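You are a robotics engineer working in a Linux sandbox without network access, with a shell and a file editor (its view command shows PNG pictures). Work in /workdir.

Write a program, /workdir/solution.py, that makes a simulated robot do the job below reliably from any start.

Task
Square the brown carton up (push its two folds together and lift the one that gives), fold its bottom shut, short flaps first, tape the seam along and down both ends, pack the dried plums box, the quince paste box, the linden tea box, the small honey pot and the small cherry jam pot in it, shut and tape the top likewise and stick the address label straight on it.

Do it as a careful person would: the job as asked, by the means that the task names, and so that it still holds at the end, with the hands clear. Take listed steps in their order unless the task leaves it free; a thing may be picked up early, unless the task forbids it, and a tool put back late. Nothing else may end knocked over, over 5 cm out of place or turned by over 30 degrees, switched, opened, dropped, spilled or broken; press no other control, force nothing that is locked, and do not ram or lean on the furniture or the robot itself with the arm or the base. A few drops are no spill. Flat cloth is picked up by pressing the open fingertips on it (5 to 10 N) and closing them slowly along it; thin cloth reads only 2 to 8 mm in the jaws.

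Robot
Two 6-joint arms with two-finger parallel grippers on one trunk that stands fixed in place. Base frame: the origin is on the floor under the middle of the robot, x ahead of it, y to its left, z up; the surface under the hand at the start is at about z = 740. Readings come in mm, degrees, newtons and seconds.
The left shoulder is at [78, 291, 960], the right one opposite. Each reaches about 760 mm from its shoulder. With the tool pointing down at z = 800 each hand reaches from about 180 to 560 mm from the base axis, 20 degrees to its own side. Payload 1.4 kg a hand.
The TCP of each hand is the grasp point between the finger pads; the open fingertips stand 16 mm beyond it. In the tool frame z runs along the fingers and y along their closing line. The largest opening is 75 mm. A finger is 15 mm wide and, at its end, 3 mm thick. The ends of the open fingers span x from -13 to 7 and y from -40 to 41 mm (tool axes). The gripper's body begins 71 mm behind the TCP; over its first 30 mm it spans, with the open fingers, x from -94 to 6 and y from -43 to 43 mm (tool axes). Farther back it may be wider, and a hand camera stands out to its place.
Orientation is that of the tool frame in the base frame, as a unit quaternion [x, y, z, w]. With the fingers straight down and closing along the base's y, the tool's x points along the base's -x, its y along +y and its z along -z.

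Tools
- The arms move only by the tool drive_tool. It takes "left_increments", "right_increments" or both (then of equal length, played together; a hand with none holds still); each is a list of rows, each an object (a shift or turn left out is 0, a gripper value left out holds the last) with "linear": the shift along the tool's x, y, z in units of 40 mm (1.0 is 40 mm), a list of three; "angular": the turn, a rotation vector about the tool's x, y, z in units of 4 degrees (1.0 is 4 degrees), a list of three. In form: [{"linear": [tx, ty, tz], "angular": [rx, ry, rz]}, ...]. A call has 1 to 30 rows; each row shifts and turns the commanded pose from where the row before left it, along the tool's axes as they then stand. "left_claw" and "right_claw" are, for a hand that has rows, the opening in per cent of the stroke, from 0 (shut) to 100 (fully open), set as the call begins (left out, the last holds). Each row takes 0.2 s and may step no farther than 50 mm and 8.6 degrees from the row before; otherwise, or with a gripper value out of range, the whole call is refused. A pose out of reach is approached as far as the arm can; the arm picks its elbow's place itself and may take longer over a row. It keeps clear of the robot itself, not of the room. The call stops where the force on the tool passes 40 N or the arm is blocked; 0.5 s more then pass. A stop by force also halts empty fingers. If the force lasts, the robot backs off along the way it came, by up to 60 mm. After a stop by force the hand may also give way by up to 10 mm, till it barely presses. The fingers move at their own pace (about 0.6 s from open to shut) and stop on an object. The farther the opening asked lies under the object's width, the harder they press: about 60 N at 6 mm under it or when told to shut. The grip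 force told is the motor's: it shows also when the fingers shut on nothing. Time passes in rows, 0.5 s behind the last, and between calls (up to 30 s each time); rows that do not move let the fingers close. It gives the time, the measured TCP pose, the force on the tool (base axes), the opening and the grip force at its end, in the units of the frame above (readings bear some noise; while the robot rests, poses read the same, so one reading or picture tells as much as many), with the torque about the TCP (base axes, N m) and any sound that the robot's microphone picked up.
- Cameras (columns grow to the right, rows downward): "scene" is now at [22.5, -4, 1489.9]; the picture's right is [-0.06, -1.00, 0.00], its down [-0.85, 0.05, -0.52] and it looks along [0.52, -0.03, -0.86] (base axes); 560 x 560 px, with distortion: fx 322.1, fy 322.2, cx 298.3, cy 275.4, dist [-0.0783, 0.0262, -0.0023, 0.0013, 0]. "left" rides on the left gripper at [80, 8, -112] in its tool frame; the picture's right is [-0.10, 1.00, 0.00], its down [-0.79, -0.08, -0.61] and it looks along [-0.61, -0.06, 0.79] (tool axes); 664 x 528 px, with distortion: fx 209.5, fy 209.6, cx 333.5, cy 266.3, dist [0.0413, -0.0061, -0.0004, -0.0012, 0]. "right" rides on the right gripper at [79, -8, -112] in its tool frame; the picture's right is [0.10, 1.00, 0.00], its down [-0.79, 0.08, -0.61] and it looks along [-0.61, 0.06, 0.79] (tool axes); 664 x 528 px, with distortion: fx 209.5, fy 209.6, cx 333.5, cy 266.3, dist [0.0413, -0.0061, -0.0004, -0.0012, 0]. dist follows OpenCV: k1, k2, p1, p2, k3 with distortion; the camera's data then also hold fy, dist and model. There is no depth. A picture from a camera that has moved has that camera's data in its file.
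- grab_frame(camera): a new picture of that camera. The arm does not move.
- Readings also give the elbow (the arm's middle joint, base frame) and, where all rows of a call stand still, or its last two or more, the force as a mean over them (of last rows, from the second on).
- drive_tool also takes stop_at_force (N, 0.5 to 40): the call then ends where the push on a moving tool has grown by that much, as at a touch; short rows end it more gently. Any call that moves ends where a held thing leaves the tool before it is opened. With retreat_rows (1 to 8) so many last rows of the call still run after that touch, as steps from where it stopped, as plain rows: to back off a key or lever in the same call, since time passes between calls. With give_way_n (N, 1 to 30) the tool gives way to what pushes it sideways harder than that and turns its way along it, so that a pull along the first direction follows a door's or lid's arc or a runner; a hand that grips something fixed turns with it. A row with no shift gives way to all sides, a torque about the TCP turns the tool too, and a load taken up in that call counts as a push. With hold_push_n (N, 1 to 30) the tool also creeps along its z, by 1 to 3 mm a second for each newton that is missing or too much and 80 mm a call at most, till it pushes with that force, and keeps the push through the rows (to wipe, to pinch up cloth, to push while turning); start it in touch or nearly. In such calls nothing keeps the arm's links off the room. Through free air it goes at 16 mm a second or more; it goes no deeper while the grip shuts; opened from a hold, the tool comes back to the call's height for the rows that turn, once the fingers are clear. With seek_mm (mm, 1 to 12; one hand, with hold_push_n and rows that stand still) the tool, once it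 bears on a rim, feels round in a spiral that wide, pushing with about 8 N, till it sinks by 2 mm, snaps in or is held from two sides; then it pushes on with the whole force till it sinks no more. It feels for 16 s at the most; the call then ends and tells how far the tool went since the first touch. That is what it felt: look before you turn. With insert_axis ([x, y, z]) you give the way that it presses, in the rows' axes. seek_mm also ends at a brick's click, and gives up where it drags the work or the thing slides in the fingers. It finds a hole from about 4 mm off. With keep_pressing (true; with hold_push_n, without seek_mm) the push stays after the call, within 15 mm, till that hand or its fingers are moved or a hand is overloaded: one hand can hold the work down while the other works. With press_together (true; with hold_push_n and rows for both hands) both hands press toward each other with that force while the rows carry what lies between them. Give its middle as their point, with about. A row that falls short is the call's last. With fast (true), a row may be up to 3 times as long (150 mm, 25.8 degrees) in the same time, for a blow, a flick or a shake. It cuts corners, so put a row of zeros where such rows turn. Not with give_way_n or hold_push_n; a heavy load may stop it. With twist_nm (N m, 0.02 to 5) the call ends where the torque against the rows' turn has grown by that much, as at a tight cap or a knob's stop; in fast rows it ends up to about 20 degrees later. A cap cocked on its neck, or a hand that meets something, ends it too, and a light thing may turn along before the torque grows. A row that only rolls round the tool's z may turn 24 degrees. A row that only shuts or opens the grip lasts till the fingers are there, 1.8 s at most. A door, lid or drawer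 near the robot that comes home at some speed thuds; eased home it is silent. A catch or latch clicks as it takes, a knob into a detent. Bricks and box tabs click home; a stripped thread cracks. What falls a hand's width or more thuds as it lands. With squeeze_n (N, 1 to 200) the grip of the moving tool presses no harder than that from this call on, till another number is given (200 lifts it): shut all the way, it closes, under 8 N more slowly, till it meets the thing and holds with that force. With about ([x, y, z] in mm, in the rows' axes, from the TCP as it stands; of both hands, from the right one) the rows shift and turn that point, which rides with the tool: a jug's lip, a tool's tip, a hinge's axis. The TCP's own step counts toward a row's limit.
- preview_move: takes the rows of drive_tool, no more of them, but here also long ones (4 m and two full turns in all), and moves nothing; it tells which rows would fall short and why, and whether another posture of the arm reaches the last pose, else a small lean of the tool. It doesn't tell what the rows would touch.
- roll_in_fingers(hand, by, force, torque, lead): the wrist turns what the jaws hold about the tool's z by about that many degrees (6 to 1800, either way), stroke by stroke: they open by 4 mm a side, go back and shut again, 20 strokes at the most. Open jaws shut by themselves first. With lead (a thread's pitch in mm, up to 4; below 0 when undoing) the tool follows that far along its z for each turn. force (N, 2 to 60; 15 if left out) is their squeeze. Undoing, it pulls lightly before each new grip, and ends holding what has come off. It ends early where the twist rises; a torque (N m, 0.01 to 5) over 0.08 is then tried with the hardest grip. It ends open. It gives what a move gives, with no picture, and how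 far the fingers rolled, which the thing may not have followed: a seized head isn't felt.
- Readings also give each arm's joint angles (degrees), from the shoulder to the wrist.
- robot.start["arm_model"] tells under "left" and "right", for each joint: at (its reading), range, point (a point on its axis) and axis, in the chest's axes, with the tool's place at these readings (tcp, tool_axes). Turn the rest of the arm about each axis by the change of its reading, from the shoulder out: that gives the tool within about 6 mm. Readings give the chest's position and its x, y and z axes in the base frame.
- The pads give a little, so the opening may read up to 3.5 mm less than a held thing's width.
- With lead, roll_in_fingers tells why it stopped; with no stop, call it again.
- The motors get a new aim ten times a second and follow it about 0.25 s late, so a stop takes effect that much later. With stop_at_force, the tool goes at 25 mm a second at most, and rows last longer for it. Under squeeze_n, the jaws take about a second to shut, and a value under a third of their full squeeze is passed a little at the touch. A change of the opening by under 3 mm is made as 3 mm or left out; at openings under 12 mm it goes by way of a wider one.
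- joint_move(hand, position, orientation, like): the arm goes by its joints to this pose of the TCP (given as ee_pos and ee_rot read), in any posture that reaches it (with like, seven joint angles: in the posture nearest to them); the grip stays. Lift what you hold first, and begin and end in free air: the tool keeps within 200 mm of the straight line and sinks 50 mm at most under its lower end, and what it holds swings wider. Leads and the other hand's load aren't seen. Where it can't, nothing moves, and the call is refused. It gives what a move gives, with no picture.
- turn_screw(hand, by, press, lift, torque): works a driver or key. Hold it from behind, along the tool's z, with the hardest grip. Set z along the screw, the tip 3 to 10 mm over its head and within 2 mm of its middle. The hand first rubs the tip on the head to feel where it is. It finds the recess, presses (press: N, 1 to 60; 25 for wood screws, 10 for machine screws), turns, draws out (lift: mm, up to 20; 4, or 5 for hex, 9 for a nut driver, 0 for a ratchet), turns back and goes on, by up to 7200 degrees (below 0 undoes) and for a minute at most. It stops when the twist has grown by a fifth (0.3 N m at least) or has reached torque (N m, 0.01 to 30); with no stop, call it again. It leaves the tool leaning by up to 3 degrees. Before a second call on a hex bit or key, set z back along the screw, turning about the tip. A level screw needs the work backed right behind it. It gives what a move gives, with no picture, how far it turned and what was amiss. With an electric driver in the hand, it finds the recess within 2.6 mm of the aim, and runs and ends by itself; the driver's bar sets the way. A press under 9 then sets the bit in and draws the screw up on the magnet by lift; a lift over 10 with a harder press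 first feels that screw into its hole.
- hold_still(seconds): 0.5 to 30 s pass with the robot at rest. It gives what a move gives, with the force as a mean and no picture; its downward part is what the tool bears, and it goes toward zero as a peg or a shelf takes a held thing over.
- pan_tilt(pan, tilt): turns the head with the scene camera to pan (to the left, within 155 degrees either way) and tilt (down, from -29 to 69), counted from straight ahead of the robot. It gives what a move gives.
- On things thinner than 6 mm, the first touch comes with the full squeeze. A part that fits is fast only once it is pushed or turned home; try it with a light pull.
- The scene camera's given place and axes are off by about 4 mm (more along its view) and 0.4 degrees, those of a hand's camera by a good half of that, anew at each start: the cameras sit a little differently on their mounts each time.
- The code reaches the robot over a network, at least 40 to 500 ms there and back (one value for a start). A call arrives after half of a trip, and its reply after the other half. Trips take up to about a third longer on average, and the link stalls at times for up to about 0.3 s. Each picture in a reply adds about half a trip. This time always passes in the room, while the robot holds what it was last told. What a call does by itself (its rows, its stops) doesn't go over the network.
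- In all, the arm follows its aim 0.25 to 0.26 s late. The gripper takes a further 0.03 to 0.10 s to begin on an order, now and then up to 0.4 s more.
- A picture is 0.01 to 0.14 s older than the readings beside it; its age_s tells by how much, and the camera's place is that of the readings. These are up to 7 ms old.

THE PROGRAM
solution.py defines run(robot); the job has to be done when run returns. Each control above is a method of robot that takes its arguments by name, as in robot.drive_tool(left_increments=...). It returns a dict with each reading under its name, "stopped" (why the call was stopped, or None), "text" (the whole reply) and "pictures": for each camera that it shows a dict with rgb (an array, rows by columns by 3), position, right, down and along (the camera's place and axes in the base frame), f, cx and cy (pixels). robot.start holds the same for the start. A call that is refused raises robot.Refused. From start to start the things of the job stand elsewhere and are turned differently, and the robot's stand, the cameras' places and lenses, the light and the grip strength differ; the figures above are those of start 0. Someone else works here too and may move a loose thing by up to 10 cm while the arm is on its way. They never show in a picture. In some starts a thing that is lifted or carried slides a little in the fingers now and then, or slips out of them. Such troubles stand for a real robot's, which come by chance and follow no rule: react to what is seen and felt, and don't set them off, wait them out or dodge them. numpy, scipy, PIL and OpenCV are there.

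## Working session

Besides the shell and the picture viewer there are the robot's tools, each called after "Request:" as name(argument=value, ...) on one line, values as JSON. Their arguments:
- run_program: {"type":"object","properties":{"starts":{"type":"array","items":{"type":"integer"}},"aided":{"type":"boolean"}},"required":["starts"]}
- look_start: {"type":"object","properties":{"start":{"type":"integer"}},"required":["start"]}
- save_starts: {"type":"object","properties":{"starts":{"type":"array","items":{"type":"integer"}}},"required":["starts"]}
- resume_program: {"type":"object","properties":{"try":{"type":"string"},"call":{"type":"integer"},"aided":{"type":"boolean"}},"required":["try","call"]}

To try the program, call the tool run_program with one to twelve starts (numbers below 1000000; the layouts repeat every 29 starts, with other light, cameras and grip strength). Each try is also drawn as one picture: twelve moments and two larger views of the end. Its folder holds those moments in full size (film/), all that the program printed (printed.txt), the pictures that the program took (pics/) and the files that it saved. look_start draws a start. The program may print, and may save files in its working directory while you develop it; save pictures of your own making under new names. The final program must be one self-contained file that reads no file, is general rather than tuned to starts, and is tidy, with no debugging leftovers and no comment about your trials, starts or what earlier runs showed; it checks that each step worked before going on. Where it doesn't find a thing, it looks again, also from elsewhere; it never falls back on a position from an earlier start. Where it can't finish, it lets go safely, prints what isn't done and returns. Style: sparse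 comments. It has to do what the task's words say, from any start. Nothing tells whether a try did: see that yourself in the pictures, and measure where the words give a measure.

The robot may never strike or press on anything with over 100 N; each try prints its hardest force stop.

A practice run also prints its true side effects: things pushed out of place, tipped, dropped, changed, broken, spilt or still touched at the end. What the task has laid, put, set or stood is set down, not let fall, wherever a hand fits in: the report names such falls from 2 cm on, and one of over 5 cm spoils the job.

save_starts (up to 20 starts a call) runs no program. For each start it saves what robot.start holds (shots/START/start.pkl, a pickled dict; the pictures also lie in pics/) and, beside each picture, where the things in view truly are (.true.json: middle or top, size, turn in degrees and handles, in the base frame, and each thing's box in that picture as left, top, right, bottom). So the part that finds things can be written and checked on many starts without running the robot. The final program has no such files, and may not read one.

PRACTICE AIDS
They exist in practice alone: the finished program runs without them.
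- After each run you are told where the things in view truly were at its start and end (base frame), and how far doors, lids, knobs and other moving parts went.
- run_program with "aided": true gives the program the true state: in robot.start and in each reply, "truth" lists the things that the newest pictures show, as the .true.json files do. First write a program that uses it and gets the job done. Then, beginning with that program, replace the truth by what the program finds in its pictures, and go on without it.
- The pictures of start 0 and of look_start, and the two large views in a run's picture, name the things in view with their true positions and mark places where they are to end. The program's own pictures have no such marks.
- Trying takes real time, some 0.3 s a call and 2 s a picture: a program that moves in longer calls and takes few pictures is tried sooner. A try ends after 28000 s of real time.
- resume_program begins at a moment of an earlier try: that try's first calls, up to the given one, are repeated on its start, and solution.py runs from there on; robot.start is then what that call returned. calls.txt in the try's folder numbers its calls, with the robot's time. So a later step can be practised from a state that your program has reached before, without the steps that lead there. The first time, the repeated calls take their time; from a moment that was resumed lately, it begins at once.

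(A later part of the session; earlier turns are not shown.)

```bash
cd /workdir; sed -n 205,299p src/j_job.py; cat src/f_plan.py
```

```text
        if share < .5:
            raise Trouble('the label is not seen on the carton')
        self.label_askew = abs(values[2])
        return site @ stand(*values, 0)

    def stick_label(self):
        self.see_box()
        if self.label_site is None:
            dabs = self.lay_label()
        else:
            site = self.find_label()
            if self.dabbed:
                return True
            _, dabs = self.plan_dabs(self.box, site)
            self.touch_label(dabs[0])
        for dab in dabs:
            way = route([self.right.goal, lifted(self.right.goal, 16), lifted(dab, 16)], 8) + list(lifted(dab, [12, 8, 4, 0, 0, 0, 0, 0, 0]))
            self.push((self.right, way, np.outer(np.r_[np.zeros(len(way) - 5), 4, 7, 7, 3, 0], -Z)), rest=0)
        self.dabbed = True
        self.slide(self.right, lifted(dabs[-1], 35))

    def empty(self, arm, elsewhere):
        thing = arm.thing
        if thing:
            self.check_held(arm)
            places = ways(range(200, 640, 15), np.arange(100, 660, 15) * SIGN[arm.side], range(0, 360, 30)).T
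            self.put_down(arm, self.free_site(thing, places, np.abs(np.abs(places[:, 1]) - 400), [arm.grasp]) if elsewhere else thing.origins[-1])
        elif np.abs(arm.aim - PARKED).max() > 3:
            self.release(arm, min(75, arm.width + 25) if arm.width > arm.asked + 1.2 else arm.asked, 50)

    def let_go(self):
        """Puts down what is held and gets both hands clear."""
        arms = sorted(self.arms.values(), key=lambda arm: arm.thing is not None)
        for arm in arms:
            arm.bias = np.zeros(6)
        with suppress(*self.mishaps):
            self.drive({arm: [arm.aim] for arm in arms}, {arm: [np.zeros(6)] for arm in arms})
        for arm in arms:
            for elsewhere in False, True, True:
                with suppress(*self.mishaps):
                    self.empty(arm, elsewhere)
                    break
            with suppress(*self.mishaps):
                self.park(arm)

    def attempt(self, name, step, *details):
        """Each step first looks whether it is done, so it is repeated till it says so."""
        reason, self.setbacks = 'it does not come out right', 0
        for _ in range(11):
            try:
                if step(*details):
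                    return
            except self.mishaps as trouble:
                reason, self.setbacks = trouble, self.setbacks + 1
                print('%.0f s: starting over to %s (%s).' % (self.reply['time'], name, reason))
                self.let_go()
                if self.left.thing or self.right.thing:
                    break
        raise Trouble(reason)

    def steps(self):
        def closing(end):
            yield 'fold the short flaps of the ' + end, self.fold_short
            yield 'fold a long flap of the ' + end, self.fold_long, (0, 1), [470, -115, 98]
            yield 'fold the other long flap of the ' + end, self.fold_long, (0, -1), [490, -135, 132]
            yield 'tape the ' + end, self.tape_up, [490, -135, 132]

        yield 'find the things', self.survey
        yield 'find a place for the tape gun', self.reserve_gun_park
        for only_if_free, thing in itertools.product((True, False), self.nearest_first):
            yield 'move the %s out of the way' % thing.name, self.set_aside, thing, only_if_free
        yield 'move the tape gun out of the way', self.move_gun
        yield 'square the carton up', self.square_up
        yield 'stand the carton up', self.stand_up
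        yield from closing('bottom')
        yield 'turn the carton over', self.turn_over
        for thing in self.goods:
            yield 'pack the ' + thing.name, self.pack, thing
        yield from closing('top')
        yield 'stick the label on', self.stick_label
        yield 'put the tape gun back', self.move_gun, True


def run(robot):
    job = Job(robot)
    steps = job.steps()
    for name, *step in steps:
        try:
            job.attempt(name, *step)
        except Trouble as trouble:
            print('Not done: %s (%s).' % (name, trouble))
            for later in dict.fromkeys(step[0] for step in steps):
                print('Not done: %s.' % later)
            return
    print('Done.' if job.label_askew < 5 else 'Not done: the label is stuck on, but %.0f degrees askew.' % job.label_askew)
from e_eyes import *


# ---------------------------------------------------------------- planning

ROOMY, GOOD = 22, 11      # room, roughly in mm to spare
EASY, UNEASE = np.array([0, 30, 90, 20, 90, 0]), np.array([0, .005, .005, .01, .015, .005])
CELL, ORIGIN = 4, np.array([0, -900])
CHART = grid(np.arange(0, 1100, CELL), np.arange(-900, 900, CELL), TABLE, 0)


def around(wish, reach=(150, 180, 30)):
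    """Places (x, y, yaw) about a wished one, and their costs."""
    offsets = ways(*[np.arange(-r, r + 1, step) for r, step in zip(reach, (15, 15, 6))]).T
    return wish + offsets, np.linalg.norm(offsets * [1, 1, 2.5], axis=1)


def screen(point, normal, thick=16):
    """An upright partition that keeps two hands apart."""
    return block(frame(point + Z * 200, turn(Z, heading(normal))), [thick, 420, 600])


def blend(axes, marks, values):
    return Slerp(marks, Rotation.from_matrix(axes))(np.clip(values, marks[0], marks[-1])).as_matrix()


class Planner(Eyes):
    setbacks = 0      # in the present step; they make the choices vary

    def clearance(self, arm, q, near, ignore, excuse):
        """The hand works close to the near blocks, and may touch them with what lies within excuse of its tip. Near balls are the other arm."""
        balls = arm.balls(q)
        away = np.linalg.norm((hand_balls(arm.width)[:, :3] - TIP)[:, ::2], axis=1)
        spare = np.r_[np.full(LINK_BALLS, 4), np.interp(away, [0, 80], [16, 6]), np.full(len(arm.load), 24)]
        excused = spare + np.pad(99 * (away < excuse), (LINK_BALLS, len(arm.load)))
        room = [self.self_room(arm, q) * 3 + 6, self.distance(balls, (*ignore, 'table')), (box_distance(balls, *self.blocks['table'][0]) + spare).min(-1)]
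        if arm.press or arm.weight > 2:
            lead = arm.give(q, Z * (arm.weight - arm.press), arm.middle)
            sent = q + lead * MOST_LEAD / np.abs(lead).max(-1, keepdims=True, initial=MOST_LEAD) * 1.15
            room += [self.self_room(arm, sent) * 3 + 12] + [ball_distance(arm.balls(sent), b) - 20 for b in near if not isinstance(b, tuple)]
        room += [(box_distance(balls, *b) + excused).min(-1) if isinstance(b, tuple) else ball_distance(balls, b) - 25 for b in near]
        return np.min(room, 0)

    def pick(self, arm, stages, cost=0., ignore=('carton',), excuse=10, width=0, jump=100, **state):
        """The room of the best way through some stages, and its index. A stage is (a tool pose for each way, what is near)."""
        q, reach = arm.joints(np.reshape(np.broadcast_arrays(*[poses for poses, _ in stages]), (len(stages), -1, 4, 4)))
        room = np.minimum(reach.min(0) * 1.5, ROOMY) - 99 * (np.abs(np.diff(q, axis=0)).max((0, 2), initial=0) > jump)
        cost = cost + np.abs(q - EASY).mean(0) @ UNEASE + self.dice.uniform(0, 2 * self.setbacks, len(room))

        def loss(ways):
            return (ROOMY - room[ways]) ** 2 / 20 + cost[ways]

        order = np.argsort(loss(slice(None)))
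        best, least = order[0], np.inf
        with arm.as_if(**state):
            for some in np.split(order[room[order] > -2][:700], range(8, 700, 50)):
                for row, (_, near), arm.width in zip(q, stages, np.broadcast_to(width, len(stages))):
                    some = some[loss(some) < least]
                    if len(some):
                        room[some] = np.minimum(room[some], self.clearance(arm, row[some], near, ignore, excuse))
                if len(some) and loss(some).min() < least:
                    best, least = some[loss(some).argmin()], loss(some).min()
        return room[best], best

    def stroke(self, arm, keys):
        """Room and tool axes for the closed tip at each key (a place, what is near), turning as little as it can."""
        layers, total = [], 0
        for place, near in keys:
            q, reach = arm.joints(tip_at(place, ATTITUDES))
            some = np.flatnonzero((reach > 1) & (ATTITUDES[:, 2, 2] < -.45))
            if not len(some):
                return -99, None
            with arm.as_if(width=0):
                room = np.minimum(np.minimum(reach[some] * 1.5, ROOMY), self.clearance(arm, q[some], near, ('carton',), 10))
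            kept = np.argsort(2 * np.abs(q[some] - EASY) @ UNEASE - room)[:400]
            some, room, before = some[kept], room[kept], None
            if layers:
                change = np.linalg.norm((q[some, None] - layers[-1][1]) * [1, 1, 1, 1, 1, .6], axis=-1)
                steps = total + (change / 15) ** 2
                before, total = steps.argmin(1), steps.min(1)
            total = total + (ROOMY - room) ** 2 / 10
            layers.append((some, q[some], before, room))
        index, axes, least = total.argmin(), [], ROOMY
        for some, _, before, room in layers[::-1]:
            axes.insert(0, ATTITUDES[some[index]])
            least, index = min(least, room[index]), None if before is None else before[index]
        return least, np.array(axes)

    def balls_at(self, arm, poses, **state):
        """The room that the arm takes at the poses, and where it is commanded to so as to bear its load there."""
        with arm.as_if(**state):
            q, arm.load = arm.joints(poses)[0], arm.load - [0, 0, 0, 10]      # the robot's own margin does not apply to a load
            balls = arm.balls(q)
            if not arm.weight:
                return balls
            arm.load = NO_LOAD
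            return np.hstack([balls, arm.balls(q + arm.give(q, Z * arm.weight * 1.2, arm.middle))])

    def gauge(self, body, ignore, overhang, reserved=()):
        """A function that tells how far a body, stood at places (x, y, yaw), keeps from other things and from the table's edge."""
        blocks = [b for name, blocks in self.blocks.items() if name not in (*ignore, 'table') for b in blocks] + list(reserved)
        pose, half = self.table
        chart = overhang - box_distance(CHART, pose, half + Z * 999)
        for pose, half in blocks:
            chart = np.minimum(chart, box_distance(CHART + [0, 0, max(0, pose[2, 3] - half[2] - TABLE), 0], pose, half))
        points = np.vstack([apply(pose, ways(*[np.linspace(-h, h, int(h / 14) + 2) for h in half[:2]], [0]).T) for pose, half in body])

        def leeway(places):
            x, y, yaw = np.reshape(places, (-1, 3)).T
            spots = np.c_[x, y][:, None] + points[:, :2] @ turn(Z, -yaw)[:, :2, :2]
            cells = np.clip(np.rint((spots - ORIGIN) / CELL).astype(int), 0, np.array(chart.shape) - 1)
            return chart[cells[..., 0], cells[..., 1]].min(1)

        return leeway

    def site(self, leeway, places, cost, judge, tries=50):
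        """The cheapest free place where the judge finds good room, or else the roomiest: its room and its pose."""
        free = leeway(places)
        places = places[free > 4][np.argsort((cost + 3 * np.clip(30 - free, 0, None))[free > 4])]
        best, promise = (-99, None), np.full(len(places), -999.)
        tried, covered = np.zeros((2, len(places)), bool)
        for count in range(min(tries * 4, len(places))):
            if best[0] >= max(GOOD - count * 2 / tries, 6):
                break
            climbing = covered.all() or count > tries / 2 and count % 2
            i = np.where(tried, -np.inf, promise).argmax() if climbing else covered.argmin()
            room, distance = judge(stand(*places[i])), np.linalg.norm((places - places[i]) * [1, 1, 2.5], axis=1)
            if room > best[0] + .3:
                best = room, stand(*places[i])
            tried[i], promise = True, np.maximum(promise, room - distance / 3)
            covered |= distance < np.clip((GOOD - room) * 2.5, 20, 70)
        return best

    def way(self, leeway, start, end):
        """Places along a free way from one pose to another, in short steps."""
        start, end = spot(start), spot(end)
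        end[2] = start[2] + wrap(end[2] - start[2])
        vias = start + (end - start) * self.dice.uniform(size=(600, 3)) + self.dice.normal(size=(600, 3)) * [50, 50, 8]
        vias[0] = (start + end) / 2
        lengths = np.linalg.norm(np.array([vias - start, vias - end]) * [1, 1, 2.5], axis=-1)
        least, best = np.minimum(leeway([start, end]) - 1, 10), (-np.inf, None)
        for i in np.argsort(lengths.sum(0)):
            steps = (lengths[:, i] // 7 + 2).astype(int)
            places = np.vstack([np.linspace(start, vias[i], steps[0]), np.linspace(vias[i], end, steps[1])[1:]])
            spare = (leeway(places) - np.minimum(10, np.minimum(least[0] + np.arange(len(places)), least[1] + np.arange(len(places))[::-1]))).min()
            best = max(best, (spare, places), key=lambda b: b[0])
            if spare >= 0:
                break
        if best[0] < -14:
            raise Trouble('no free way for the carton')
        return best[1]
```

```bash
cd /workdir; sed -n 66,118p src/e_eyes.py; sed -n 225,292p src/e_eyes.py; sed -n 1,75p src/d_view.py
```

```text
    def __init__(self, robot):
        super().__init__(robot)
        self.greens, self.head, self.head_error, self.table, self.leaflet = {}, None, np.zeros(6), None, None
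        self.scene, self.drawings = (None, None), []
        self.gun, self.label, *self.goods = all_things()
        self.base, self.opening, self.box, self.sealed = None, 2, None, False
        self.angles, self.seen = dict.fromkeys(FLAPS, 0.), dict.fromkeys(FLAPS, 0.)

    def look(self, camera='scene'):
        if camera != 'scene':
            self.wait(.5)
        elif self.scene[0] is self.reply:
            return self.scene[1]
        picture = self.robot.grab_frame(camera=camera)['pictures'][camera]
        balls = [arm.balls(arm.q)[0] for arm in self.arms.values() if arm.side != camera]
        if camera == 'scene':
            pose = nudge(camera_pose(picture), self.head_error)
        else:
            arm = self.arms[camera]
            pose, hand = arm.pose @ arm.lens, np.vstack([hand_balls(arm.width), arm.load])
            hand = hand[np.linalg.norm(hand[:, :3] - arm.lens[:3, 3], axis=1) > 70]
            balls.append(np.c_[apply(arm.pose, hand[:, :3]), hand[:, 3]])
        view = View(picture, pose, np.vstack(balls), self.greens.get(camera))
        self.greens[camera] = view.green
        for points in self.drawings if camera == 'scene' else ():
            view.fill(view.clear, points, 0)
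        if camera == 'scene':
            self.scene = self.reply, view
        return view

    def seek(self, name, finder, hands=True):
        """Hands pictures to the finder until it finds something: with the head turned this way and that, then from the hands."""
        for pan, tilt in (0, 56), (14, 52), (-14, 60):
            if (pan, tilt) != self.head:
                self.take(self.robot.pan_tilt(pan=pan, tilt=tilt))
                self.head = pan, tilt
            found = finder(self.look())
            if found is not None:
                return found
        for y in (400, -400, 150, -150) if hands else ():
            arm = self.left if y > 0 else self.right
            for q in diverse(self.outlooks(arm, [self.table[0][0, 3] - 120, y, TABLE], 330, 450), arm.aim, 2):
                self.travel(arm, q)
                found = finder(self.look(arm.side))
                if found is not None:
                    return found
        raise Trouble('%s is not in view' % name)

    def park(self, *arms):
        for arm in arms or sorted(self.arms.values(), key=lambda arm: -arm.goal[2, 3]):
            if np.abs(arm.aim - PARKED).max() > 3:
                self.travel(arm, PARKED, pace=8)

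            raise Trouble('the %s is not where it was' % thing.name)

    def locate(self, model, guesses, spread, tint='card'):
        """The values of a model of the carton, x, y and yaw first, that fit the picture best. The first guess is the likeliest."""
        def refine(view, values):
            for inner, reaches in (False, (12, 8, 5)), (True, (5, 3, 2)):
                values, share = fit([view], model, values, spread, tint, reaches, inner=inner, worth=80)
            return misses(view, model(values), tint), share, values

        def finder(view):
            for middle, turns in [(guesses[0][:2], 42)] + [(patch[1], 91) for patch in patches(view, tint, 15000, TABLE + 40, self.tabletop(view, 100))[:1]]:
                fits = []
                for guess in np.array(guesses, float):
                    found = refine(view, guess)
                    if found[1] < .75:
                        shape = moved(inverse(stand(*guess[:3])), model(guess))
                        _, *place = search(view, shape, tint, np.array(middle), 132, 12, guess[2] + np.arange(-turns, turns + 1, 7))
                        found = max(found, refine(view, np.r_[place, guess[3:]]), key=lambda f: f[1])
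                    if found[1] > .55 and box_distance(np.r_[found[2][:2], TABLE, 0], *self.table) < 20:
                        fits.append((found[0] + 6 * bool(fits), found[2]))
                if fits:
                    return min(fits, key=lambda f: f[0])[1]

        self.park()
        return self.seek('the carton', finder, hands=False)

    def see_tube(self):
        """The lying carton: where its lower wall is, and how far it is open."""
        guesses = [[*spot(self.base), angle] for angle in sorted({self.opening, 3, 25, 50, 90}, key=lambda a: abs(a - self.opening))]
        *place, self.opening = self.locate(lambda v: tube(stand(*v[:3]), v[3]), guesses, [20, 20, 8, 12])
        self.base = stand(*place)
        if self.opening < 8:
            self.base, self.opening = self.seek('the flat carton', self.find_flat) @ LOWER_WALL, 2
        self.blocks['carton'] = tube(self.base, self.opening)

    def see_box(self):
        """The standing carton and its flaps; one that was to be folded may have stayed as it was."""
        def model(values):
            box = stand(*values[:3], height)
            box[:3, 1] += box[:3, 0] * np.radians(values[3])
            if self.sealed:
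                return solid(box)
            return panels(box, dict(zip(FLAPS, values[4:]))) + [block(box @ frame(-Z * 49), [226, 156, 6])] * int(height < ON_FLAPS)

        def likely(flap):
            meant, others = self.angles[flap], [self.seen[flap]] + [38] * int(flap in LONG_FLAPS and self.angles[flap] > 8)
            return [meant] + [angle for angle in others if abs(angle - meant) > 11 and not self.sealed]

        height, guesses = self.box[2, 3], itertools.product(*map(likely, FLAPS))
        values = self.locate(model, [[*spot(self.box), 0, *angles] for angles in guesses], [20, 20, 8, 1.5, 10, 10, 10, 10])
        self.seen = dict(zip(FLAPS, values[4:]))
        self.note(stand(*values[:3], height), {flap: angle for flap, angle in self.seen.items() if abs(angle - self.angles[flap]) > 4})

    def tape_cover(self):
        """How much of the seam, and of the upper part of the nearer end, shows the tape's stronger colour."""
        view, across = self.look(), [-50, -40, 40, 50, -7, 7]
        end = np.sign(self.box[:3, 0] @ (view.pose - self.box)[:3, 3]) * OUTSIDE[0]
        spots = grid(np.linspace(-102, 102, 15), across, OUTSIDE[2])
        if apply(inverse(self.box), view.pose[:3, 3])[0] / end > 2:
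            spots = np.vstack([spots, grid(end, across, OUTSIDE[2] - np.arange(12, 37, 8)).swapaxes(0, 1)])
        strength = view.at(view.colour, apply(self.box, spots)) @ [1, -1, 0]
        return np.mean(strength[:, 4:].min(1) > np.median(strength[:, :4]) + .2)

    def note(self, box, angles=()):
        self.box = box
        self.angles.update(angles)
        self.blocks['carton'] = solid(box, FLAP * np.cos(np.radians(np.clip(min(self.angles.values()), 0, 90))))

from c_carton import *


# ---------------------------------------------------------------- pictures

# hue, its spread, weakest and strongest colouring, darkest and lightest
TINTS = {'card': (-24, 24, .24, 1, -2.2, 1), 'red': (3, 16, .65, 9, -2.5, 1), 'orange': (-38, 14, .55, 9, -2, 1),
         'yellow': (-62, 20, .48, 9, -2, 1), 'purple': (50, 22, .42, 9, -2.2, .1), 'green': (-122, 32, .17, 9, -2, .1),
         'white': (30, 55, .09, .3, .12, 9), 'paper': (38, 35, .11, .3, -.7, 9), 'slate': (78, 30, .17, .7, -2.6, -.45),
         'table': (0, 999, -1, .1, -1.15, .5)}


class View:
    """A picture with its camera's true pose. Colours are log ratios to the table's green: red/green, blue/green, green."""

    def __init__(self, picture, pose, balls=(), green=None):
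        self.pose, self.tints = pose, {}
        self.focal, self.middle = np.array([picture['f'], picture['fy']]), np.array([picture['cx'], picture['cy']])
        self.dist = np.array(picture['dist'], float)
        self.rgb = cv2.GaussianBlur(np.asarray(picture['rgb'], np.float32), (0, 0), .6) + 6
        self.clear = np.ones(self.rgb.shape[:2], np.float32)
        self.hide(balls)
        red, mid, blue = np.log(self.rgb).transpose(2, 0, 1)
        colour = np.dstack([red - mid, blue - mid, mid])
        spots = grid(np.arange(380, 700, 8), np.arange(-500, 500, 8), TABLE)
        seen = self.at(colour, spots)[self.at(self.clear, spots, 0) > .9]
        seen = seen[(seen[:, 0] < 0) & (seen[:, 1] < 0) & (seen[:, :2].sum(1) < -.16) & (seen[:, 2] > 3.9)]
        self.green = np.median(seen, 0) if green is None or len(seen) > 600 else green
        self.colour = (colour - self.green).astype(np.float32)

    def hide(self, balls):
        ring = np.radians(np.arange(0, 360, 30))
        for *centre, radius in balls:
            ray = centre - self.pose[:3, 3]
            if ray @ self.pose[:3, 2] > radius + np.linalg.norm(ray) * .35:
                across = pointing(ray, self.pose[:3, 1] + .1)[:, :2] * (radius + 3 + np.linalg.norm(ray) / 60)
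                self.fill(self.clear, centre + np.c_[np.cos(ring), np.sin(ring)] @ across.T, 0)

    def fill(self, layer, points, value=1):
        corners = np.clip(self.project(points), -3000, 3000) * 16
        cv2.fillConvexPoly(layer, cv2.convexHull(corners.astype(np.int32)), value, shift=4)

    def project(self, points, pose=None):
        pose = self.pose if pose is None else pose
        v = (np.asarray(points, float) - pose[:3, 3]) @ pose[:3, :3]
        x, y = np.moveaxis(v[..., :2] / np.maximum(v[..., 2:], 1e-3), -1, 0)
        k1, k2, p1, p2, k3 = self.dist
        r = np.minimum(x * x + y * y, 5)
        bent = np.stack([x * k + 2 * p1 * x * y + p2 * (r + 2 * x * x), y * k + 2 * p2 * x * y + p1 * (r + 2 * y * y)], -1)
        return bent * self.focal + self.middle

    def read(self, layer, pixels, outside=np.nan):
        flat = np.clip(pixels, -9, 9999).astype(np.float32).reshape(-1, 2)
        rows = np.pad(flat, ((0, 1024 - len(flat) % 1024), (0, 0))).reshape(-1, 1024, 2)
        values = cv2.remap(layer, rows, None, cv2.INTER_LINEAR, borderValue=(outside,) * 4)
        return values.reshape(-1, *layer.shape[2:])[:len(flat)].reshape(*pixels.shape[:-1], *layer.shape[2:])

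    def at(self, layer, points, outside=np.nan):
        return self.read(layer, self.project(points), outside)

    def ground(self, pixels, height=TABLE):
        lens = np.array([[self.focal[0], 0, self.middle[0]], [0, self.focal[1], self.middle[1]], [0, 0, 1]])
        flat = cv2.undistortPoints(np.reshape(pixels, (-1, 1, 2)).astype(float), lens, self.dist)[:, 0]
        rays = np.c_[flat, np.ones(len(flat))] @ self.pose[:3, :3].T
        return self.pose[:3, 3] + rays * ((height - self.pose[2, 3]) / np.minimum(rays[:, 2], -1e-3))[:, None]

    def tint(self, name):
        """For each pixel, from 0 to 1, whether it has this colour."""
        if name == 'any':
            return 1 - self.tint('table')
        if name not in self.tints:
            hue, spread, weakest, strongest, darkest, lightest = TINTS[name]
            red, blue, light = self.colour.transpose(2, 0, 1)
            strength, off = np.hypot(red, blue), np.abs(wrap(np.degrees(np.arctan2(blue, red)) - hue))
```

```bash
cd /workdir; sed -n 1,281p src/g_hands.py | sed -n '150,281p'; cat /tmp/c1.py; cat dev/sub.py; cat dev/harness.py
```

```text
    def drag(self, arms, places, height, holds, near=(), ignore=('carton',), pull=4., above=30.):
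        """Slides something along places, or as far as the hands can, with their tips pressing on it at one of the sets of points."""
        axes, cost = pressing((-12, 0, 12, 24, 32))
        best = (-99,)
        for share, hold in itertools.product((1, .6, .35), holds):
            poses = stand(*places[:max(2, int(len(places) * share))].T, height)
            points = (poses[:, :3, :3] @ np.transpose(hold)).transpose(2, 0, 1) + poses[:, :3, 3]
            points = points[np.argsort(-points[..., 1].mean(1))]
            keys = [(0, above)] + [(k, 0) for k in np.linspace(0, len(poses) - 1, 7).astype(int)]
            nears = [moved(poses[k], near) + [screen(points[:, k].mean(0), points[0, k] - points[-1, k])] * (len(arms) - 1) for k, _ in keys]
            picks = [self.pick(arm, [(tip_at(own[k] + Z * up, axes), blocks) for (k, up), blocks in zip(keys, nears)], cost, ignore, press=7)
                     for arm, own in zip(arms, points)]
            best = max(best, (min(picks)[0] + share * 4, points, [axes[way] for _, way in picks]), key=lambda b: b[0])
            if min(picks)[0] >= GOOD - 2:
                break
        enough(best[0] - 4, 'slide the ' + ignore[0])
        paths = [(arm, tip_at(own, way)) for arm, own, way in zip(arms, *best[1:])]
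        for arm, path in paths:
            self.grip(arm, 0)
            self.come(arm, lifted(path[0], above))
        self.push(*[(arm, line(arm.goal, lifted(path[0], above / 3), 6)) for arm, path in paths])
        for arm in arms:
            self.settle(arm, times=2)
        self.push(*[(arm, line(arm.goal, path[0], 3)) for arm, path in paths])
        self.push(*[(arm, [path[0]] * 3, np.outer([2, 5, 7], -Z)) for arm, path in paths])
        moves = []
        for arm, path in paths:
            ahead = np.gradient(path[:, :3, 3], axis=0)
            moves.append((arm, path, ahead / (np.linalg.norm(ahead, axis=1, keepdims=True) + .5) * pull - Z * 7))
        self.push(*moves)
        self.push(*[(arm, [path[-1]] * 3, np.outer([5, 2, 0], -Z)) for arm, path in paths])
        self.push(*[(arm, line(path[-1], lifted(path[-1], above))) for arm, path in paths])
        return stand(*places[len(paths[0][1]) - 1])

    def coax(self, thing):
        """Slides a thing that the fingers cannot get round to where they can, if there is such a place."""
        def judge(pose):
            if leeway(np.linspace(here, spot(pose), 12)).min() < min(leeway(here)[0] - 3, 6):
                return -10
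            return min(self.plan_taking(thing, frame(short * (thing.pose - pose)[:3, 3]) @ pose, grasps(thing)[0])[0] for short in (0, .3))

        arm, here, leeway = self.arm_for(thing), spot(thing.pose), self.gauge(thing.body, [thing.name], -10)
        room, goal = self.site(leeway, *around(here, (120, 120, 0)), judge, 80)
        if room >= 0 and not np.allclose(spot(goal)[:2], here[:2]) and not self.setbacks % 2:
            step, holds = (spot(goal) - here) * [1, 1, 0], [[(x, 0, 0)] for x in ([0] if thing.round else (0, 18, -18))]
            with suppress(NoRoom):
                self.place(thing, self.drag([arm], np.linspace(here, here + step + unit(step) * 10, 16), TABLE + thing.size[2], holds, ignore=[thing.name]))
                return True
        return self.shove(thing, leeway)

    def shove(self, thing, leeway):
        """Pushes or hooks a thing with the side of the closed fingers."""
        def keys(bearing, poses):
            return [(poses[k] @ bearing @ frame([-11 - off, 0, up]), poses[k]) for k, off, up in ((0, 12, 30), (0, 12, 0), (len(poses) // 2, 0, 0), (-1, 0, 0), (-1, 8, 30))]

        arm, tools, best = self.arm_for(thing), grasps(thing)[0], (self.plan_taking(thing, thing.pose, grasps(thing)[0])[0] + 2,)
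        for bearing, poses in shoves(thing):
            if leeway(spot(poses[0]))[0] - 3 > leeway([spot(pose) for pose in poses]).min() < 6:
                continue
            gain = np.mean([self.plan_taking(thing, pose, tools)[0] for pose in poses[[-1, -3]]]) - len(poses) * .1
            if gain > best[0]:
                x, y, z = ((poses[0] @ bearing)[:3, 0] @ ATTITUDES).T
                slope = np.degrees(np.arcsin(-z)) + 17 * np.abs(y) + 35 * np.maximum(-x, 0)
                usable = (slope < 50) & (ATTITUDES[:, 2, 2] < -.45)
                axes, slope = ATTITUDES[usable], slope[usable]
                stages = [(tip_at(key[:3, 3], axes, KNUCKLE), moved(pose, thing.body)) for key, pose in keys(bearing, poses)]
                room, way = self.pick(arm, stages, np.maximum(slope - 20, 0) * .1, [thing.name], excuse=45)
                if room > 3 and min(gain, room + 4) > best[0]:
                    best = min(gain, room + 4), [stage[0][way] for stage in stages], tip_at((poses @ bearing @ frame(-X * 11))[:, :3, 3], axes[way], KNUCKLE), poses[-1]
        if len(best) == 1:
            return False
        _, (above, beside, *_, away), path, pose = best
        self.grip(arm, 0)
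        self.come(arm, above)
        self.slide(arm, beside, mm=6)
        self.settle(arm)
        self.slide(arm, *path, mm=4)
        self.place(thing, pose)
        self.slide(arm, away)
        return True

    def pinch(self, arm, pose):
        self.reach(arm, pose, PINCH_WIDTH, 50)
        if not 1.2 < self.grip(arm, 0) < 7:
            raise Trouble('the fingers have missed the flap')

    def plan_pinch(self, arm, flap, keys, grips, cost, press=0, angles=()):
        """A pinch that holds through keys (the carton's pose, the flap's angle), with the way to it and from it."""
        keys = [(*keys[0], 50, 36), (*keys[0], 0, 32)] + [(*key, 0, 3) for key in keys[1:-1]] + [(*keys[-1], 0, 30), (*keys[-1], 50, 30)]
        stages = [(back(flap_frame(box, flap, angle) @ grips, mm), panels(box, {**self.angles, **dict(angles), flap: angle})) for box, angle, mm, _ in keys]
        room, way = self.pick(arm, stages, cost, width=[key[3] for key in keys], press=press)
        return room, grips[way]

    def carry(self, places):
        """Slides the open carton along places, or as far as a hand can, by one of its long flaps."""
        grips, best = pinches(self.angles), (-99,)
        for share, flap, arm in itertools.product((1, .6, .35), LONG_FLAPS[::-1], self.arms.values()):
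            boxes = stand(*places[:max(2, int(len(places) * share))].T, self.box[2, 3])
            room, grip = self.plan_pinch(arm, flap, [(boxes[k], self.angles[flap]) for k in (0, len(boxes) // 2, -1)], grips, np.abs(grips[:, 0, 3]) * .03)
            best = max(best, (room + share * 4, arm, flap_frame(boxes, flap, self.angles[flap]) @ grip, boxes[-1]), key=lambda b: b[0])
            if room >= GOOD - 2:
                break
        room, arm, path, box = best
        enough(room - 4, 'move the carton')
        self.pinch(arm, path[0])
        self.push((arm, [*lifted(path, 2), path[-1]]))
        self.note(box)
        self.settle(arm, times=2)
        self.release(arm, PINCH_WIDTH, 50)

    def ready(self, plan, wish, reach=(150, 180, 30), wanted=9):
        """Moves the standing carton till the plan has room, and gives the plan's details."""
        height, overhang = self.box[2, 3] - TABLE, (4, 10) if self.box[2, 3] == ON_FLAPS else (15, 30)      # at rest and on its way
        leeway = self.gauge(FOOT, ['carton'], overhang[0], self.reserved)
        for least in np.minimum([9, 5, 3, 3, -99], wanted):
            room, *details = plan(self.box)
            fit = min(room, leeway(spot(self.box))[0] + 12)
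            if fit >= least:
                break
            better, goal = self.site(leeway, *around(wish, reach), lambda pose: plan(lifted(pose, height))[0])
            if better < max(fit + 2, 0):
                break
            places = self.way(self.gauge(FOOT, ['carton'], overhang[1]), self.box, goal)
            if self.sealed:
                pairs = [[(x, y, 0), (-x, -y, 0)] for x, y in ((90, 0), (85, 45), (85, -45))]
                body = [cuboid(-OUTSIDE - Z * OUTSIDE, OUTSIDE * [1, 1, 0])]
                self.note(lifted(self.drag([self.left, self.right], places, self.box[2, 3] + OUTSIDE[2], pairs, body), height))
            else:
                self.carry(places)
            self.see_box()
        enough(room, 'work on the carton')
        return details
import sys; sys.path[:0]=['/workdir/src','/workdir/dev']
from cases import *
import e_eyes,d_view
old=d_view.misses
REC=[]
def spy(view,blocks,tint,*a):
    o=old(view,blocks,tint)
    if len(blocks)>=8:
        cov=view.cover(blocks[4:8]); cov=cv2.erode(cov,np.ones((3,3)))
        extra=((1-view.tint(tint))*cov*view.clear).sum()
        bright=((1-view.tint(tint))*cov*view.clear*(view.colour[...,2]>-1)).sum()
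        ang=[round(np.degrees(np.arccos(np.clip(p[2,2],-1,1)))) for p,_ in blocks[4:8]]
        REC.append((ang,round(o,1),round(extra),round(bright)))
    return o
e_eyes.misses=spy
for pat in sys.argv[1:]:
  for name,j,args in cases('box',pat):
    if j.sealed: continue
    n=np.prod([1+(abs(j.seen[f]-j.angles[f])>11) for f in FLAPS])
    if n<2: continue
    REC.clear(); want=[round(j.angles[f]) for f in FLAPS]
    try: j.see_box()
    except (Out,Trouble): print(name,'NOT FOUND'); continue
    print(name,want,'|',' '.join('%s %s/%s/%s'%(','.join(map(str,a)),o,e,b) for a,o,e,b in REC),flush=True)
def sub(f,a,b,n=1):
    p='/workdir/src/'+f if '/' not in f else '/workdir/'+f
    s=open(p).read(); assert s.count(a)>=1,(f,a); open(p,'w').write(s.replace(a,b) if n==0 else s.replace(a,b,n))
"""sim harness: solution.py = `from harness import *` + `def run(robot): main(robot, until=...)`.
log.txt (log), marks.pkl (checkpoints: resume at the call named by 'MARK'), cases.pkl (perception cases), world.pkl"""
import warnings; warnings.simplefilter("ignore")
import sys,pickle,glob,traceback,time,os,copy; sys.path[:0]=['/workdir/src','/workdir/dev']
from spy import *
from j_job import *
from old import truth_box
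from ds import thing_truth,thing_err
np.set_printoptions(precision=1,suppress=True,linewidth=190)
def append(name,x):
    with open(name,'ab') as f: pickle.dump(x,f)
def items(name):
    with open(name,'rb') as f:
        while True:
            try: yield pickle.load(f)
            except EOFError: return
def describe(R): z=R[:3,2]; return '(lean %.0f to %.0f, x to %.0f/%.0f)'%(np.degrees(np.arccos(-z[2])),heading(z),heading(R[:3,0]),np.degrees(np.arcsin(R[2,0])))
def where(): return '<'.join('%s:%d'%(f.name,f.lineno) for f in traceback.extract_stack()[::-1] if '/src/' in f.filename and 'motion' not in f.filename)[:110]
def state(j): return pickle.dumps({k:v for k,v in vars(j).items() if k not in('robot','reply','scene','shots','now','mishaps')})
TRACE=[]
class Dev(Job):
    shots=None; now={}
    def say(s,*a): log('%5d %5.0f'%(s.robot.n,s.robot.time),*a)
    def look(s,c='scene'):
        n=s.robot.n; v=super().look(c)
        if s.robot.n>n:
            g=s.robot.last; s.now={t['name']:t for t in g.get('truth') or []}
            s.shot=(c,pack_picture(g['pictures'][c]),{h:(a.read_q,a.read_pose,a.width) for h,a in s.arms.items()},s.now,s.robot.n)
        if s.shots is not None: s.shots.append(s.shot)
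        return v
    def case(s,kind,call,*args):
        if s.shots is not None: return call()
        shot=vars(s).pop('shot',None); before=state(s); s.shot=shot; s.shots=[]
        try: return call()
        finally: append('cases.pkl',(kind,args,before,s.shots)); s.shots=None
    def true_box(s,tag='',camera=None):
        if camera: s.look(camera)
        fl=' '.join('%s%s=%.0f'%(n.split()[2][0],n.split()[3][0],t['now']) for n,t in sorted(s.now.items()) if n.endswith(('flap','wall')) and 'now' in t)
        if s.box is not None and s.now.get('brown carton inside'):
            t=s.now['brown carton inside']; return s.say('   truth',tag,t['top'][:2],'%.0f'%(t['yaw']%180),fl)
        try: B,a,U,an=truth_box(s.now)
        except Exception: return s.say('   truth',tag,fl)
        if U is None: s.say('   truth',tag,'tube %.0f'%a,B[:3,3],'x',B[:3,0]*100,'z',B[:3,2]*100)
        else: s.say('   truth',tag,spot(U),'z %.1f skew %.0f'%(U[2,3],a-90),[an.get(f) for f in FLAPS])
    def see_box(s):
        want=spot(s.box),[round(s.angles[f]) for f in FLAPS]
        s.case('box',super().see_box); s.say('  box',spot(s.box),[round(s.angles[f]) for f in FLAPS],'expected',*want); s.true_box()
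    def see_tube(s):
        want=spot(s.base); s.case('tube',super().see_tube); s.say('  tube',spot(s.base),'%.0f'%s.opening,'expected',want)
        w=s.now.get('brown carton')
        if w: s.say('   truth base',w['centre'],'%.1f'%wrap(w['yaw']+90,180),[t['now'] for n,t in s.now.items() if n.endswith('wall')])
    def see(s,*things):
        s.case('see',lambda:Job.see(s,*things),[t.name for t in things])
        for t in things: s.say('  see',t.name,spot(t.pose),'err',thing_err(s.now,t))
    def confirm(s,arm,t):
        before=spot(t.pose); s.case('confirm',lambda:Job.confirm(s,arm,t),arm.side,t.name); s.say('  confirm',t.name,'moved',spot(t.pose)-before,'err',thing_err(s.now,t))
    def grip(s,arm,mm,**k):
        w=super().grip(arm,mm,**k)
        if mm==0 and w>.05: s.say('  grip',arm.side,w)
        return w
    verbose=False
    def drive(s,paths,leads=None,**k):
        try: return super().drive(paths,leads,**k)
        finally:
            w=where()
            for a in paths:
                e=gap(a.goal,a.pose); drift=np.linalg.norm(gap(a.sent,a.read_pose)[:3])
                if s.verbose in(True,'snap') or np.linalg.norm(e[:3])>14 and k.get('rest')!=0: s.say('     ',a.side[0],w[:48],a.pose[:3,3].round(),'err',e.round(),'lag %.0f'%drift)
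            if s.verbose=='snap' and 'settle' not in [f.name for f in traceback.extract_stack()] and k.get('rest')!=0: s.snap()
    def snap(s,*cams):
        for c in cams or ['scene']: g=s.robot.grab_frame(camera=c); s.now={t['name']:t for t in g.get('truth') or []}
        s.true_box('snap')
    def put_down(s,arm,pose): s.say('  put',arm.thing.name,spot(pose)); super().put_down(arm,pose)
    def carry(s,p): s.say('  carry',p[0],p[-1]); super().carry(p)
    def drag(s,h,p,*a,**k): r=super().drag(h,p,*a,**k); s.say('  drag',p[0],spot(r)); return r
    def inspect_gun(s):
        try: s.case('gun',super().inspect_gun)
        finally: s.say('  gun in hand',gap(np.eye(4),TAPING_GRASP@inverse(s.right.grasp)),'roller',apply(TAPING_GRASP@inverse(s.right.grasp),ROLLER)-ROLLER)
    def inspect_label(s,p):
        import j_job; F=j_job.fit; out=[]
        def spy(*a,**k): out.append(F(*a,**k)); return out[-1]
        j_job.fit=spy
        try: return s.case('label',lambda:Job.inspect_label(s,p),p)
        finally: j_job.fit=F; t=s.now.get('address label'); s.say('  label in hand',*max(out,key=lambda f:f[1],default=()),'truth',t and (t['centre'],t['yaw']),'held',spot(s.left.pose@inverse(p)))
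    def find_label(s):
        t=s.now.get('address label'); s.say('  label truth in box',t and (apply(inverse(s.box),t['centre']),wrap(t['yaw']+90-spot(s.box)[2],180),t.get('tilt')),'planned',s.label_site[:2,3]); r=s.case('stuck',super().find_label); s.say('  label seen',spot(inverse(s.box)@r)); return r
    def felt(s,box,*a): r=super().felt(box,*a); s.say('  felt',apply(inverse(box),r[:3,3])); return r
    trace=None
    def take(s,r):
        n=len(s.sounds); super().take(r)
        TRACE.append((s.robot.n,r['time'],where(),{h:(a.aim,a.lead,a.q,a.width,a.pose[:3,3],a.goal[:3,3],r[h+'_ft_force']) for h,a in s.arms.items()}))
        if s.trace is not None: s.trace.append('(%.0f,%.0f,%.0f)'%tuple(s.roller(s.box))+''.join(x[0].upper() for x in s.sounds[n:]))
        return r
    def roll(s,box,d,*a,**k):
        s.trace=[]
        try: super().roll(box,d,*a,**k)
        finally: s.say('    ',*s.trace); s.trace=None
    def tape_cover(s): 
        r=super().tape_cover(); v=s.look(); y=np.arange(-60,61,2); c=v.at(v.colour,apply(s.box,grid([-100,0,100],y,OUTSIDE[2])))@[1,-1,0]; w=np.clip(c-np.median(c[:,np.r_[:8,-8:0]])-.15,0,.2)
        if r: s.say('  cover %.2f'%r,'offset',w@y/w.sum(1))
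        return r
    def lay_out(s): t=super().lay_out(); s.say('  squaring room, tilt',*s.plan_squaring(s.base)); return t
    def resume(s,plan,reason,r): s.say('  resume',reason[:50],where()); return super().resume(plan,reason,r)
    def bend_out(s,f): s.say('  bend out',f,round(s.seen[f],1)); super().bend_out(f)
    def lay_tape(s,*a): r=super().lay_tape(*a); s.say('  tape',a[0],r,len(s.sounds),'snap' in s.sounds); return r
    def ready(s,plan,*a,**k):
        r=super().ready(plan,*a,**k); s.say('  ready room %.0f'%plan(s.box)[0]); return r
    def let_go(s):
        e=sys.exc_info()
        if e[1]: s.say('TROUBLE',repr(e[1])[:200],'<'.join('%s:%d'%(f.name,f.lineno) for f in traceback.extract_tb(e[2])[::-1] if '/src/' in f.filename)); s.troubles+=1
        s.snap('left','right','scene')
        if s.troubles>s.most: raise StopIteration
        super().let_go()
    def survey(s):
        r=s.case('survey',super().survey); s.say('offsets',s.left.offset,s.right.offset)
        st=copy.deepcopy({k:v for k,v in s.robot.start.items() if k!='truth'})
        for c in st['pictures'].values(): c.pop('rgb')
        pickle.dump((st,s.table,s.leaflet,s.base@inverse(LOWER_WALL),{t.name:t.pose for t in(s.gun,s.label,*s.goods)}),open('world.pkl','wb')); return r
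def resumed(robot):
    r=robot.start; RUN=os.getcwd().split('_')[-1]+'/' if 'start' in os.getcwd() else ''
    for f in sorted(glob.glob('/workdir/runs/*/marks.pkl'))[::-1]:
        for t,pos,n,index,blob in items(f):
            if abs(t-r['time'])<.26 and np.allclose(pos,[*r['left_ee_pos'],*r['right_ee_pos']],atol=4) and (not RUN or RUN in f): log('resumed',f,n,t-r['time'],np.subtract(pos,[*r['left_ee_pos'],*r['right_ee_pos']])); return n,index+5*(index>6 and f<'/workdir/runs/095'),pickle.loads(blob)
    raise RuntimeError('no mark %s %s %s'%(r['time'],r['left_ee_pos'],os.getcwd()))
def main(robot,until=None,most=3,cls=None,seconds=5000,after=None,verbose=False):
    t0=time.time(); spy=Spy(robot); cls=cls or Dev; first=0
    if robot.start['time']>0:
        spy.n,first,saved=resumed(robot); spy.start=pickle.load(open('/workdir/shots/12/start.pkl','rb')); j=cls(spy)
        for t,new in zip([saved['gun'],saved['label'],*saved['goods']],all_things()):
            vars(t).update({k:v for k,v in vars(new).items() if k not in vars(t) or k in('marks','body','second','tint','sign','close')})
        for h in SIDES: vars(saved['arms'][h]).update({k:v for k,v in vars(j.arms[h]).items() if k not in vars(saved['arms'][h])})
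        vars(j).update(saved); j.take(robot.start)
        if saved.get('gun_home') is not None and not j.gun.origins: j.gun.origins=[saved['gun_home']]
    else: j=cls(spy)
    j.troubles,j.most,j.verbose=0,most,verbose; name=''
    def marked(index,name,step):
        def call(*a):
            if spy.time>seconds: raise StopIteration
            j.wait(.5); shot=vars(j).pop('shot',None); r=j.reply
            append('marks.pkl',(r['time'],[*r['left_ee_pos'],*r['right_ee_pos']],spy.n,index,state(j))); j.say('MARK',index,name)
            return step(*a)
        return call
    gone=[t for t in j.goods if t.pose is None and first]
    for t in gone: t.pose=np.eye(4)
    try:
        for index,(name,step,*details) in enumerate(j.steps()):
            if index<first: continue
            while gone: gone.pop().pose=None
            if until and name.startswith(until): break
            j.attempt(name,marked(index,name,step),*details)
        else: name='ALL DONE'
        if after: after(j)
    except StopIteration: name='GAVE UP at '+name
    except Trouble as e: name='FAILED %s: %s'%(name,e)
    except Exception: log(traceback.format_exc()); name='CRASH in '+name
    pickle.dump(TRACE,open('trace.pkl','wb')); j.say('END',name); print('%s; troubles %d; sim %.0f s, real %.0f s'%(name,j.troubles,spy.time,time.time()-t0))
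```

```bash
cd /workdir; ls runs | tail -14; cat /tmp/p9.py; grep -h "  tape (" runs/10[5-9]*/log.txt | awk '{print $4,$5,$6}' | sort | uniq -c; for f in runs/109*/log.txt; do echo $f; grep -A1 "felt" $f | grep -v felt | grep "(-12[0-9],[-0-9]*,[-0-9]*).*(-12" | cut -c1-150; done
```

```text
107_start318
108_start318
109_start290
109_start312
109_start318
109_start320
109_start329
109_start330
109_start331
109_start339
109_start343
109_start345
109_start350
109_start361
import pickle,numpy as np,sys
np.set_printoptions(precision=1,suppress=True,linewidth=200)
T=pickle.load(open('/workdir/runs/%s/trace.pkl'%sys.argv[1],'rb'))
for t in T:
    if int(sys.argv[3])<=t[0]<=int(sys.argv[4]): a=t[3][sys.argv[2]]; print(t[0],t[2][:28],'aim',a[0],'q-aim',a[2]-a[0],'lead',a[1],'w %.0f'%a[3],a[4],'err',a[4]-a[5],'F',np.array(a[6]))
      2 (np.float64(15.0), np.float64(-56.0)) False
      1 (np.float64(15.0), np.float64(-56.0)) True
      5 (np.float64(5.0), np.float64(-56.0)) False
     16 (np.float64(5.0), np.float64(-56.0)) True
      1 (np.float64(5.0), np.float64(-62.0)) False
     19 (np.float64(5.0), np.float64(-62.0)) True
      1 (np.float64(5.0), np.float64(-68.0)) True
runs/109_start290/log.txt
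  529   994      (-123,1,13)R (-123,3,21) (-123,3,31) (-123,2,40)
runs/109_start312/log.txt
  474   835      (-123,-0,13) (-123,0,22)R (-123,1,32) (-123,1,41)R
runs/109_start318/log.txt
  491   811      (-121,-0,12) (-121,-0,23)R (-121,1,28) (-121,1,36)R
  964  1652      (-122,1,13) (-122,1,22)R (-122,1,30) (-122,1,41)R
runs/109_start320/log.txt
runs/109_start329/log.txt
  506   825      (-121,-1,16)R (-121,-1,21) (-121,-1,31) (-121,-1,38)R
 1006  1696      (-124,1,18)R (-124,2,25) (-124,1,28) (-124,1,40)
runs/109_start330/log.txt
  479   839      (-125,-0,15)R (-125,0,24) (-126,-0,33) (-126,0,46)R
 1042  1864      (-126,0,14)R (-126,2,19) (-126,2,30) (-126,2,42)
runs/109_start331/log.txt
  514   824      (-122,0,15)R (-122,1,24) (-122,1,29) (-122,1,38)R
 1040  1705      (-123,1,16)R (-124,2,18) (-124,2,32) (-124,1,39)R
runs/109_start339/log.txt
  454   763      (-126,5,13)R (-125,5,24)R (-125,3,32) (-125,2,42)
  951  1622      (-125,2,10)R (-125,3,21) (-124,3,33)R (-125,1,40)
runs/109_start343/log.txt
  490   821      (-126,2,18) (-126,3,22) (-126,3,33) (-126,0,41)
  635  1054      (-126,2,14) (-126,2,25) (-126,2,33) (-127,1,43)
  761  1247      (-126,1,19) (-126,1,23)R (-126,2,33)R (-126,1,43)
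  850  1384      (-127,1,21)R (-127,2,25) (-127,2,29) (-127,1,44)
  970  1576      (-127,0,16)R (-127,2,24) (-127,2,33) (-127,2,38)
 1469  2470      (-127,1,15) (-127,1,19)R (-127,3,33) (-127,2,40)R
runs/109_start345/log.txt
runs/109_start350/log.txt
  560   971      (-124,1,19)R (-124,1,24) (-124,1,33) (-124,1,40)R
 1043  1822      (-126,0,14) (-126,2,19)R (-125,2,27) (-125,1,42)
runs/109_start361/log.txt
  557   987      (-125,1,15)R (-125,1,22) (-125,1,28) (-125,1,40)R
  678  1185      (-125,1,12)R (-125,1,22) (-125,1,32)R (-125,-0,41)
  801  1387      (-125,1,14)R (-125,3,22) (-125,3,28) (-125,0,40)R
 1032  1770      (-125,2,17)R (-125,2,19) (-125,2,31) (-125,1,41)R
 1139  1945      (-125,1,16)R (-125,2,21) (-125,-0,32) (-125,0,42)R
 1281  2190      (-125,2,13) (-125,3,17) (-126,2,30)R (-126,1,42)R
 1396  2377      (-125,1,13)R (-125,2,20) (-125,2,30) (-125,2,37)R
 1611  2766      (-125,2,11) (-125,2,19)R (-125,1,31) (-125,1,39)
 1750  3000      (-125,3,15) (-124,4,24) (-124,2,30) (-124,1,42)
```

```bash
cd /workdir; grep -n "MARK\|TROUBLE" runs/109_start290/log.txt | tail -22 | cut -c1-190; grep -n "MARK\|TROUBLE" runs/109_start312/log.txt | tail -22 | cut -c1-150
```

```text
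212:  813  1524 MARK 24 pack the quince paste box
215:  818  1535 MARK 25 fold the short flaps of the top
219:  833  1577 MARK 25 fold the short flaps of the top
222:  842  1597 MARK 26 fold a long flap of the top
233:  892  1703 MARK 26 fold a long flap of the top
236:  897  1713 MARK 27 fold the other long flap of the top
245:  942  1796 MARK 27 fold the other long flap of the top
248:  947  1806 MARK 28 tape the top
253:  958  1832 MARK 28 tape the top
281: 1017  1928 TROUBLE Trouble('the roller has left the carton') roll:130<round_edge:135<lay_tape:161<tape_up:202<attempt:255
299: 1043  1973 MARK 28 tape the top
340: 1105  2073 TROUBLE Trouble('the flaps do not go down') lay_tape:151<tape_up:202<attempt:255
355: 1131  2114 MARK 28 tape the top
377: 1166  2167 TROUBLE Trouble('the flaps do not go down') lay_tape:151<tape_up:202<attempt:255
394: 1192  2207 MARK 28 tape the top
412: 1227  2260 TROUBLE Trouble('the flaps do not go down') lay_tape:151<tape_up:202<attempt:255
428: 1253  2300 MARK 28 tape the top
439: 1277  2333 TROUBLE Trouble('the tape gun has slipped in the fingers') inspect_gun:109<tape_up:201<attempt:255
452: 1298  2361 MARK 28 tape the top
467: 1322  2394 TROUBLE Trouble('the tape gun has slipped in the fingers') inspect_gun:109<tape_up:201<attempt:255
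477: 1342  2423 MARK 28 tape the top
478: 1342  2423 TROUBLE Trouble('no free way for the right hand') travel:128<park:117<locate:248<see_box:274<tape_up:186<attempt:255
220:  861  1626 MARK 25 fold the short flaps of the top
224:  882  1681 MARK 25 fold the short flaps of the top
227:  890  1697 MARK 26 fold a long flap of the top
247:  948  1807 TROUBLE Trouble('stopped in row 14 (left hand): the arm was blocked; the commanded pose is now the measured one') resume:72<drive:63<r
251:  961  1824 MARK 26 fold a long flap of the top
274: 1027  1945 MARK 26 fold a long flap of the top
278: 1033  1956 MARK 27 fold the other long flap of the top
289: 1073  2025 TROUBLE Trouble('stopped in row 8 (left hand): the held thing left the tool; the commanded pose is now the measured one') resume:72<dr
291: 1084  2040 MARK 27 fold the other long flap of the top
300: 1102  2073 TROUBLE Trouble('stopped in row 1 (left hand): the held thing left the tool; the commanded pose is now the measured one') resume:72<dr
302: 1114  2090 MARK 27 fold the other long flap of the top
310: 1149  2155 TROUBLE Trouble('stopped in row 10 (left hand): the held thing left the tool; the commanded pose is now the measured one') resume:72<d
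312: 1161  2171 MARK 27 fold the other long flap of the top
320: 1188  2226 TROUBLE Trouble('stopped in row 14 (left hand): the held thing left the tool; the commanded pose is now the measured one') resume:72<d
322: 1201  2244 MARK 27 fold the other long flap of the top
335: 1229  2292 TROUBLE Trouble('stopped in row 5 (right hand): the force on the tool passed its limit at 43 N (the readings are from after the stop);
337: 1246  2318 MARK 27 fold the other long flap of the top
344: 1277  2381 MARK 27 fold the other long flap of the top
363: 1340  2499 TROUBLE Trouble('stopped in row 1 (left hand): the held thing left the tool; the commanded pose is now the measured one') resume:72<dr
365: 1353  2517 MARK 27 fold the other long flap of the top
373: 1390  2585 MARK 27 fold the other long flap of the top
382: 1427  2655 TROUBLE Trouble('stopped in row 14 (left hand): the held thing left the tool; the commanded pose is now the measured one') resume:72<d
```

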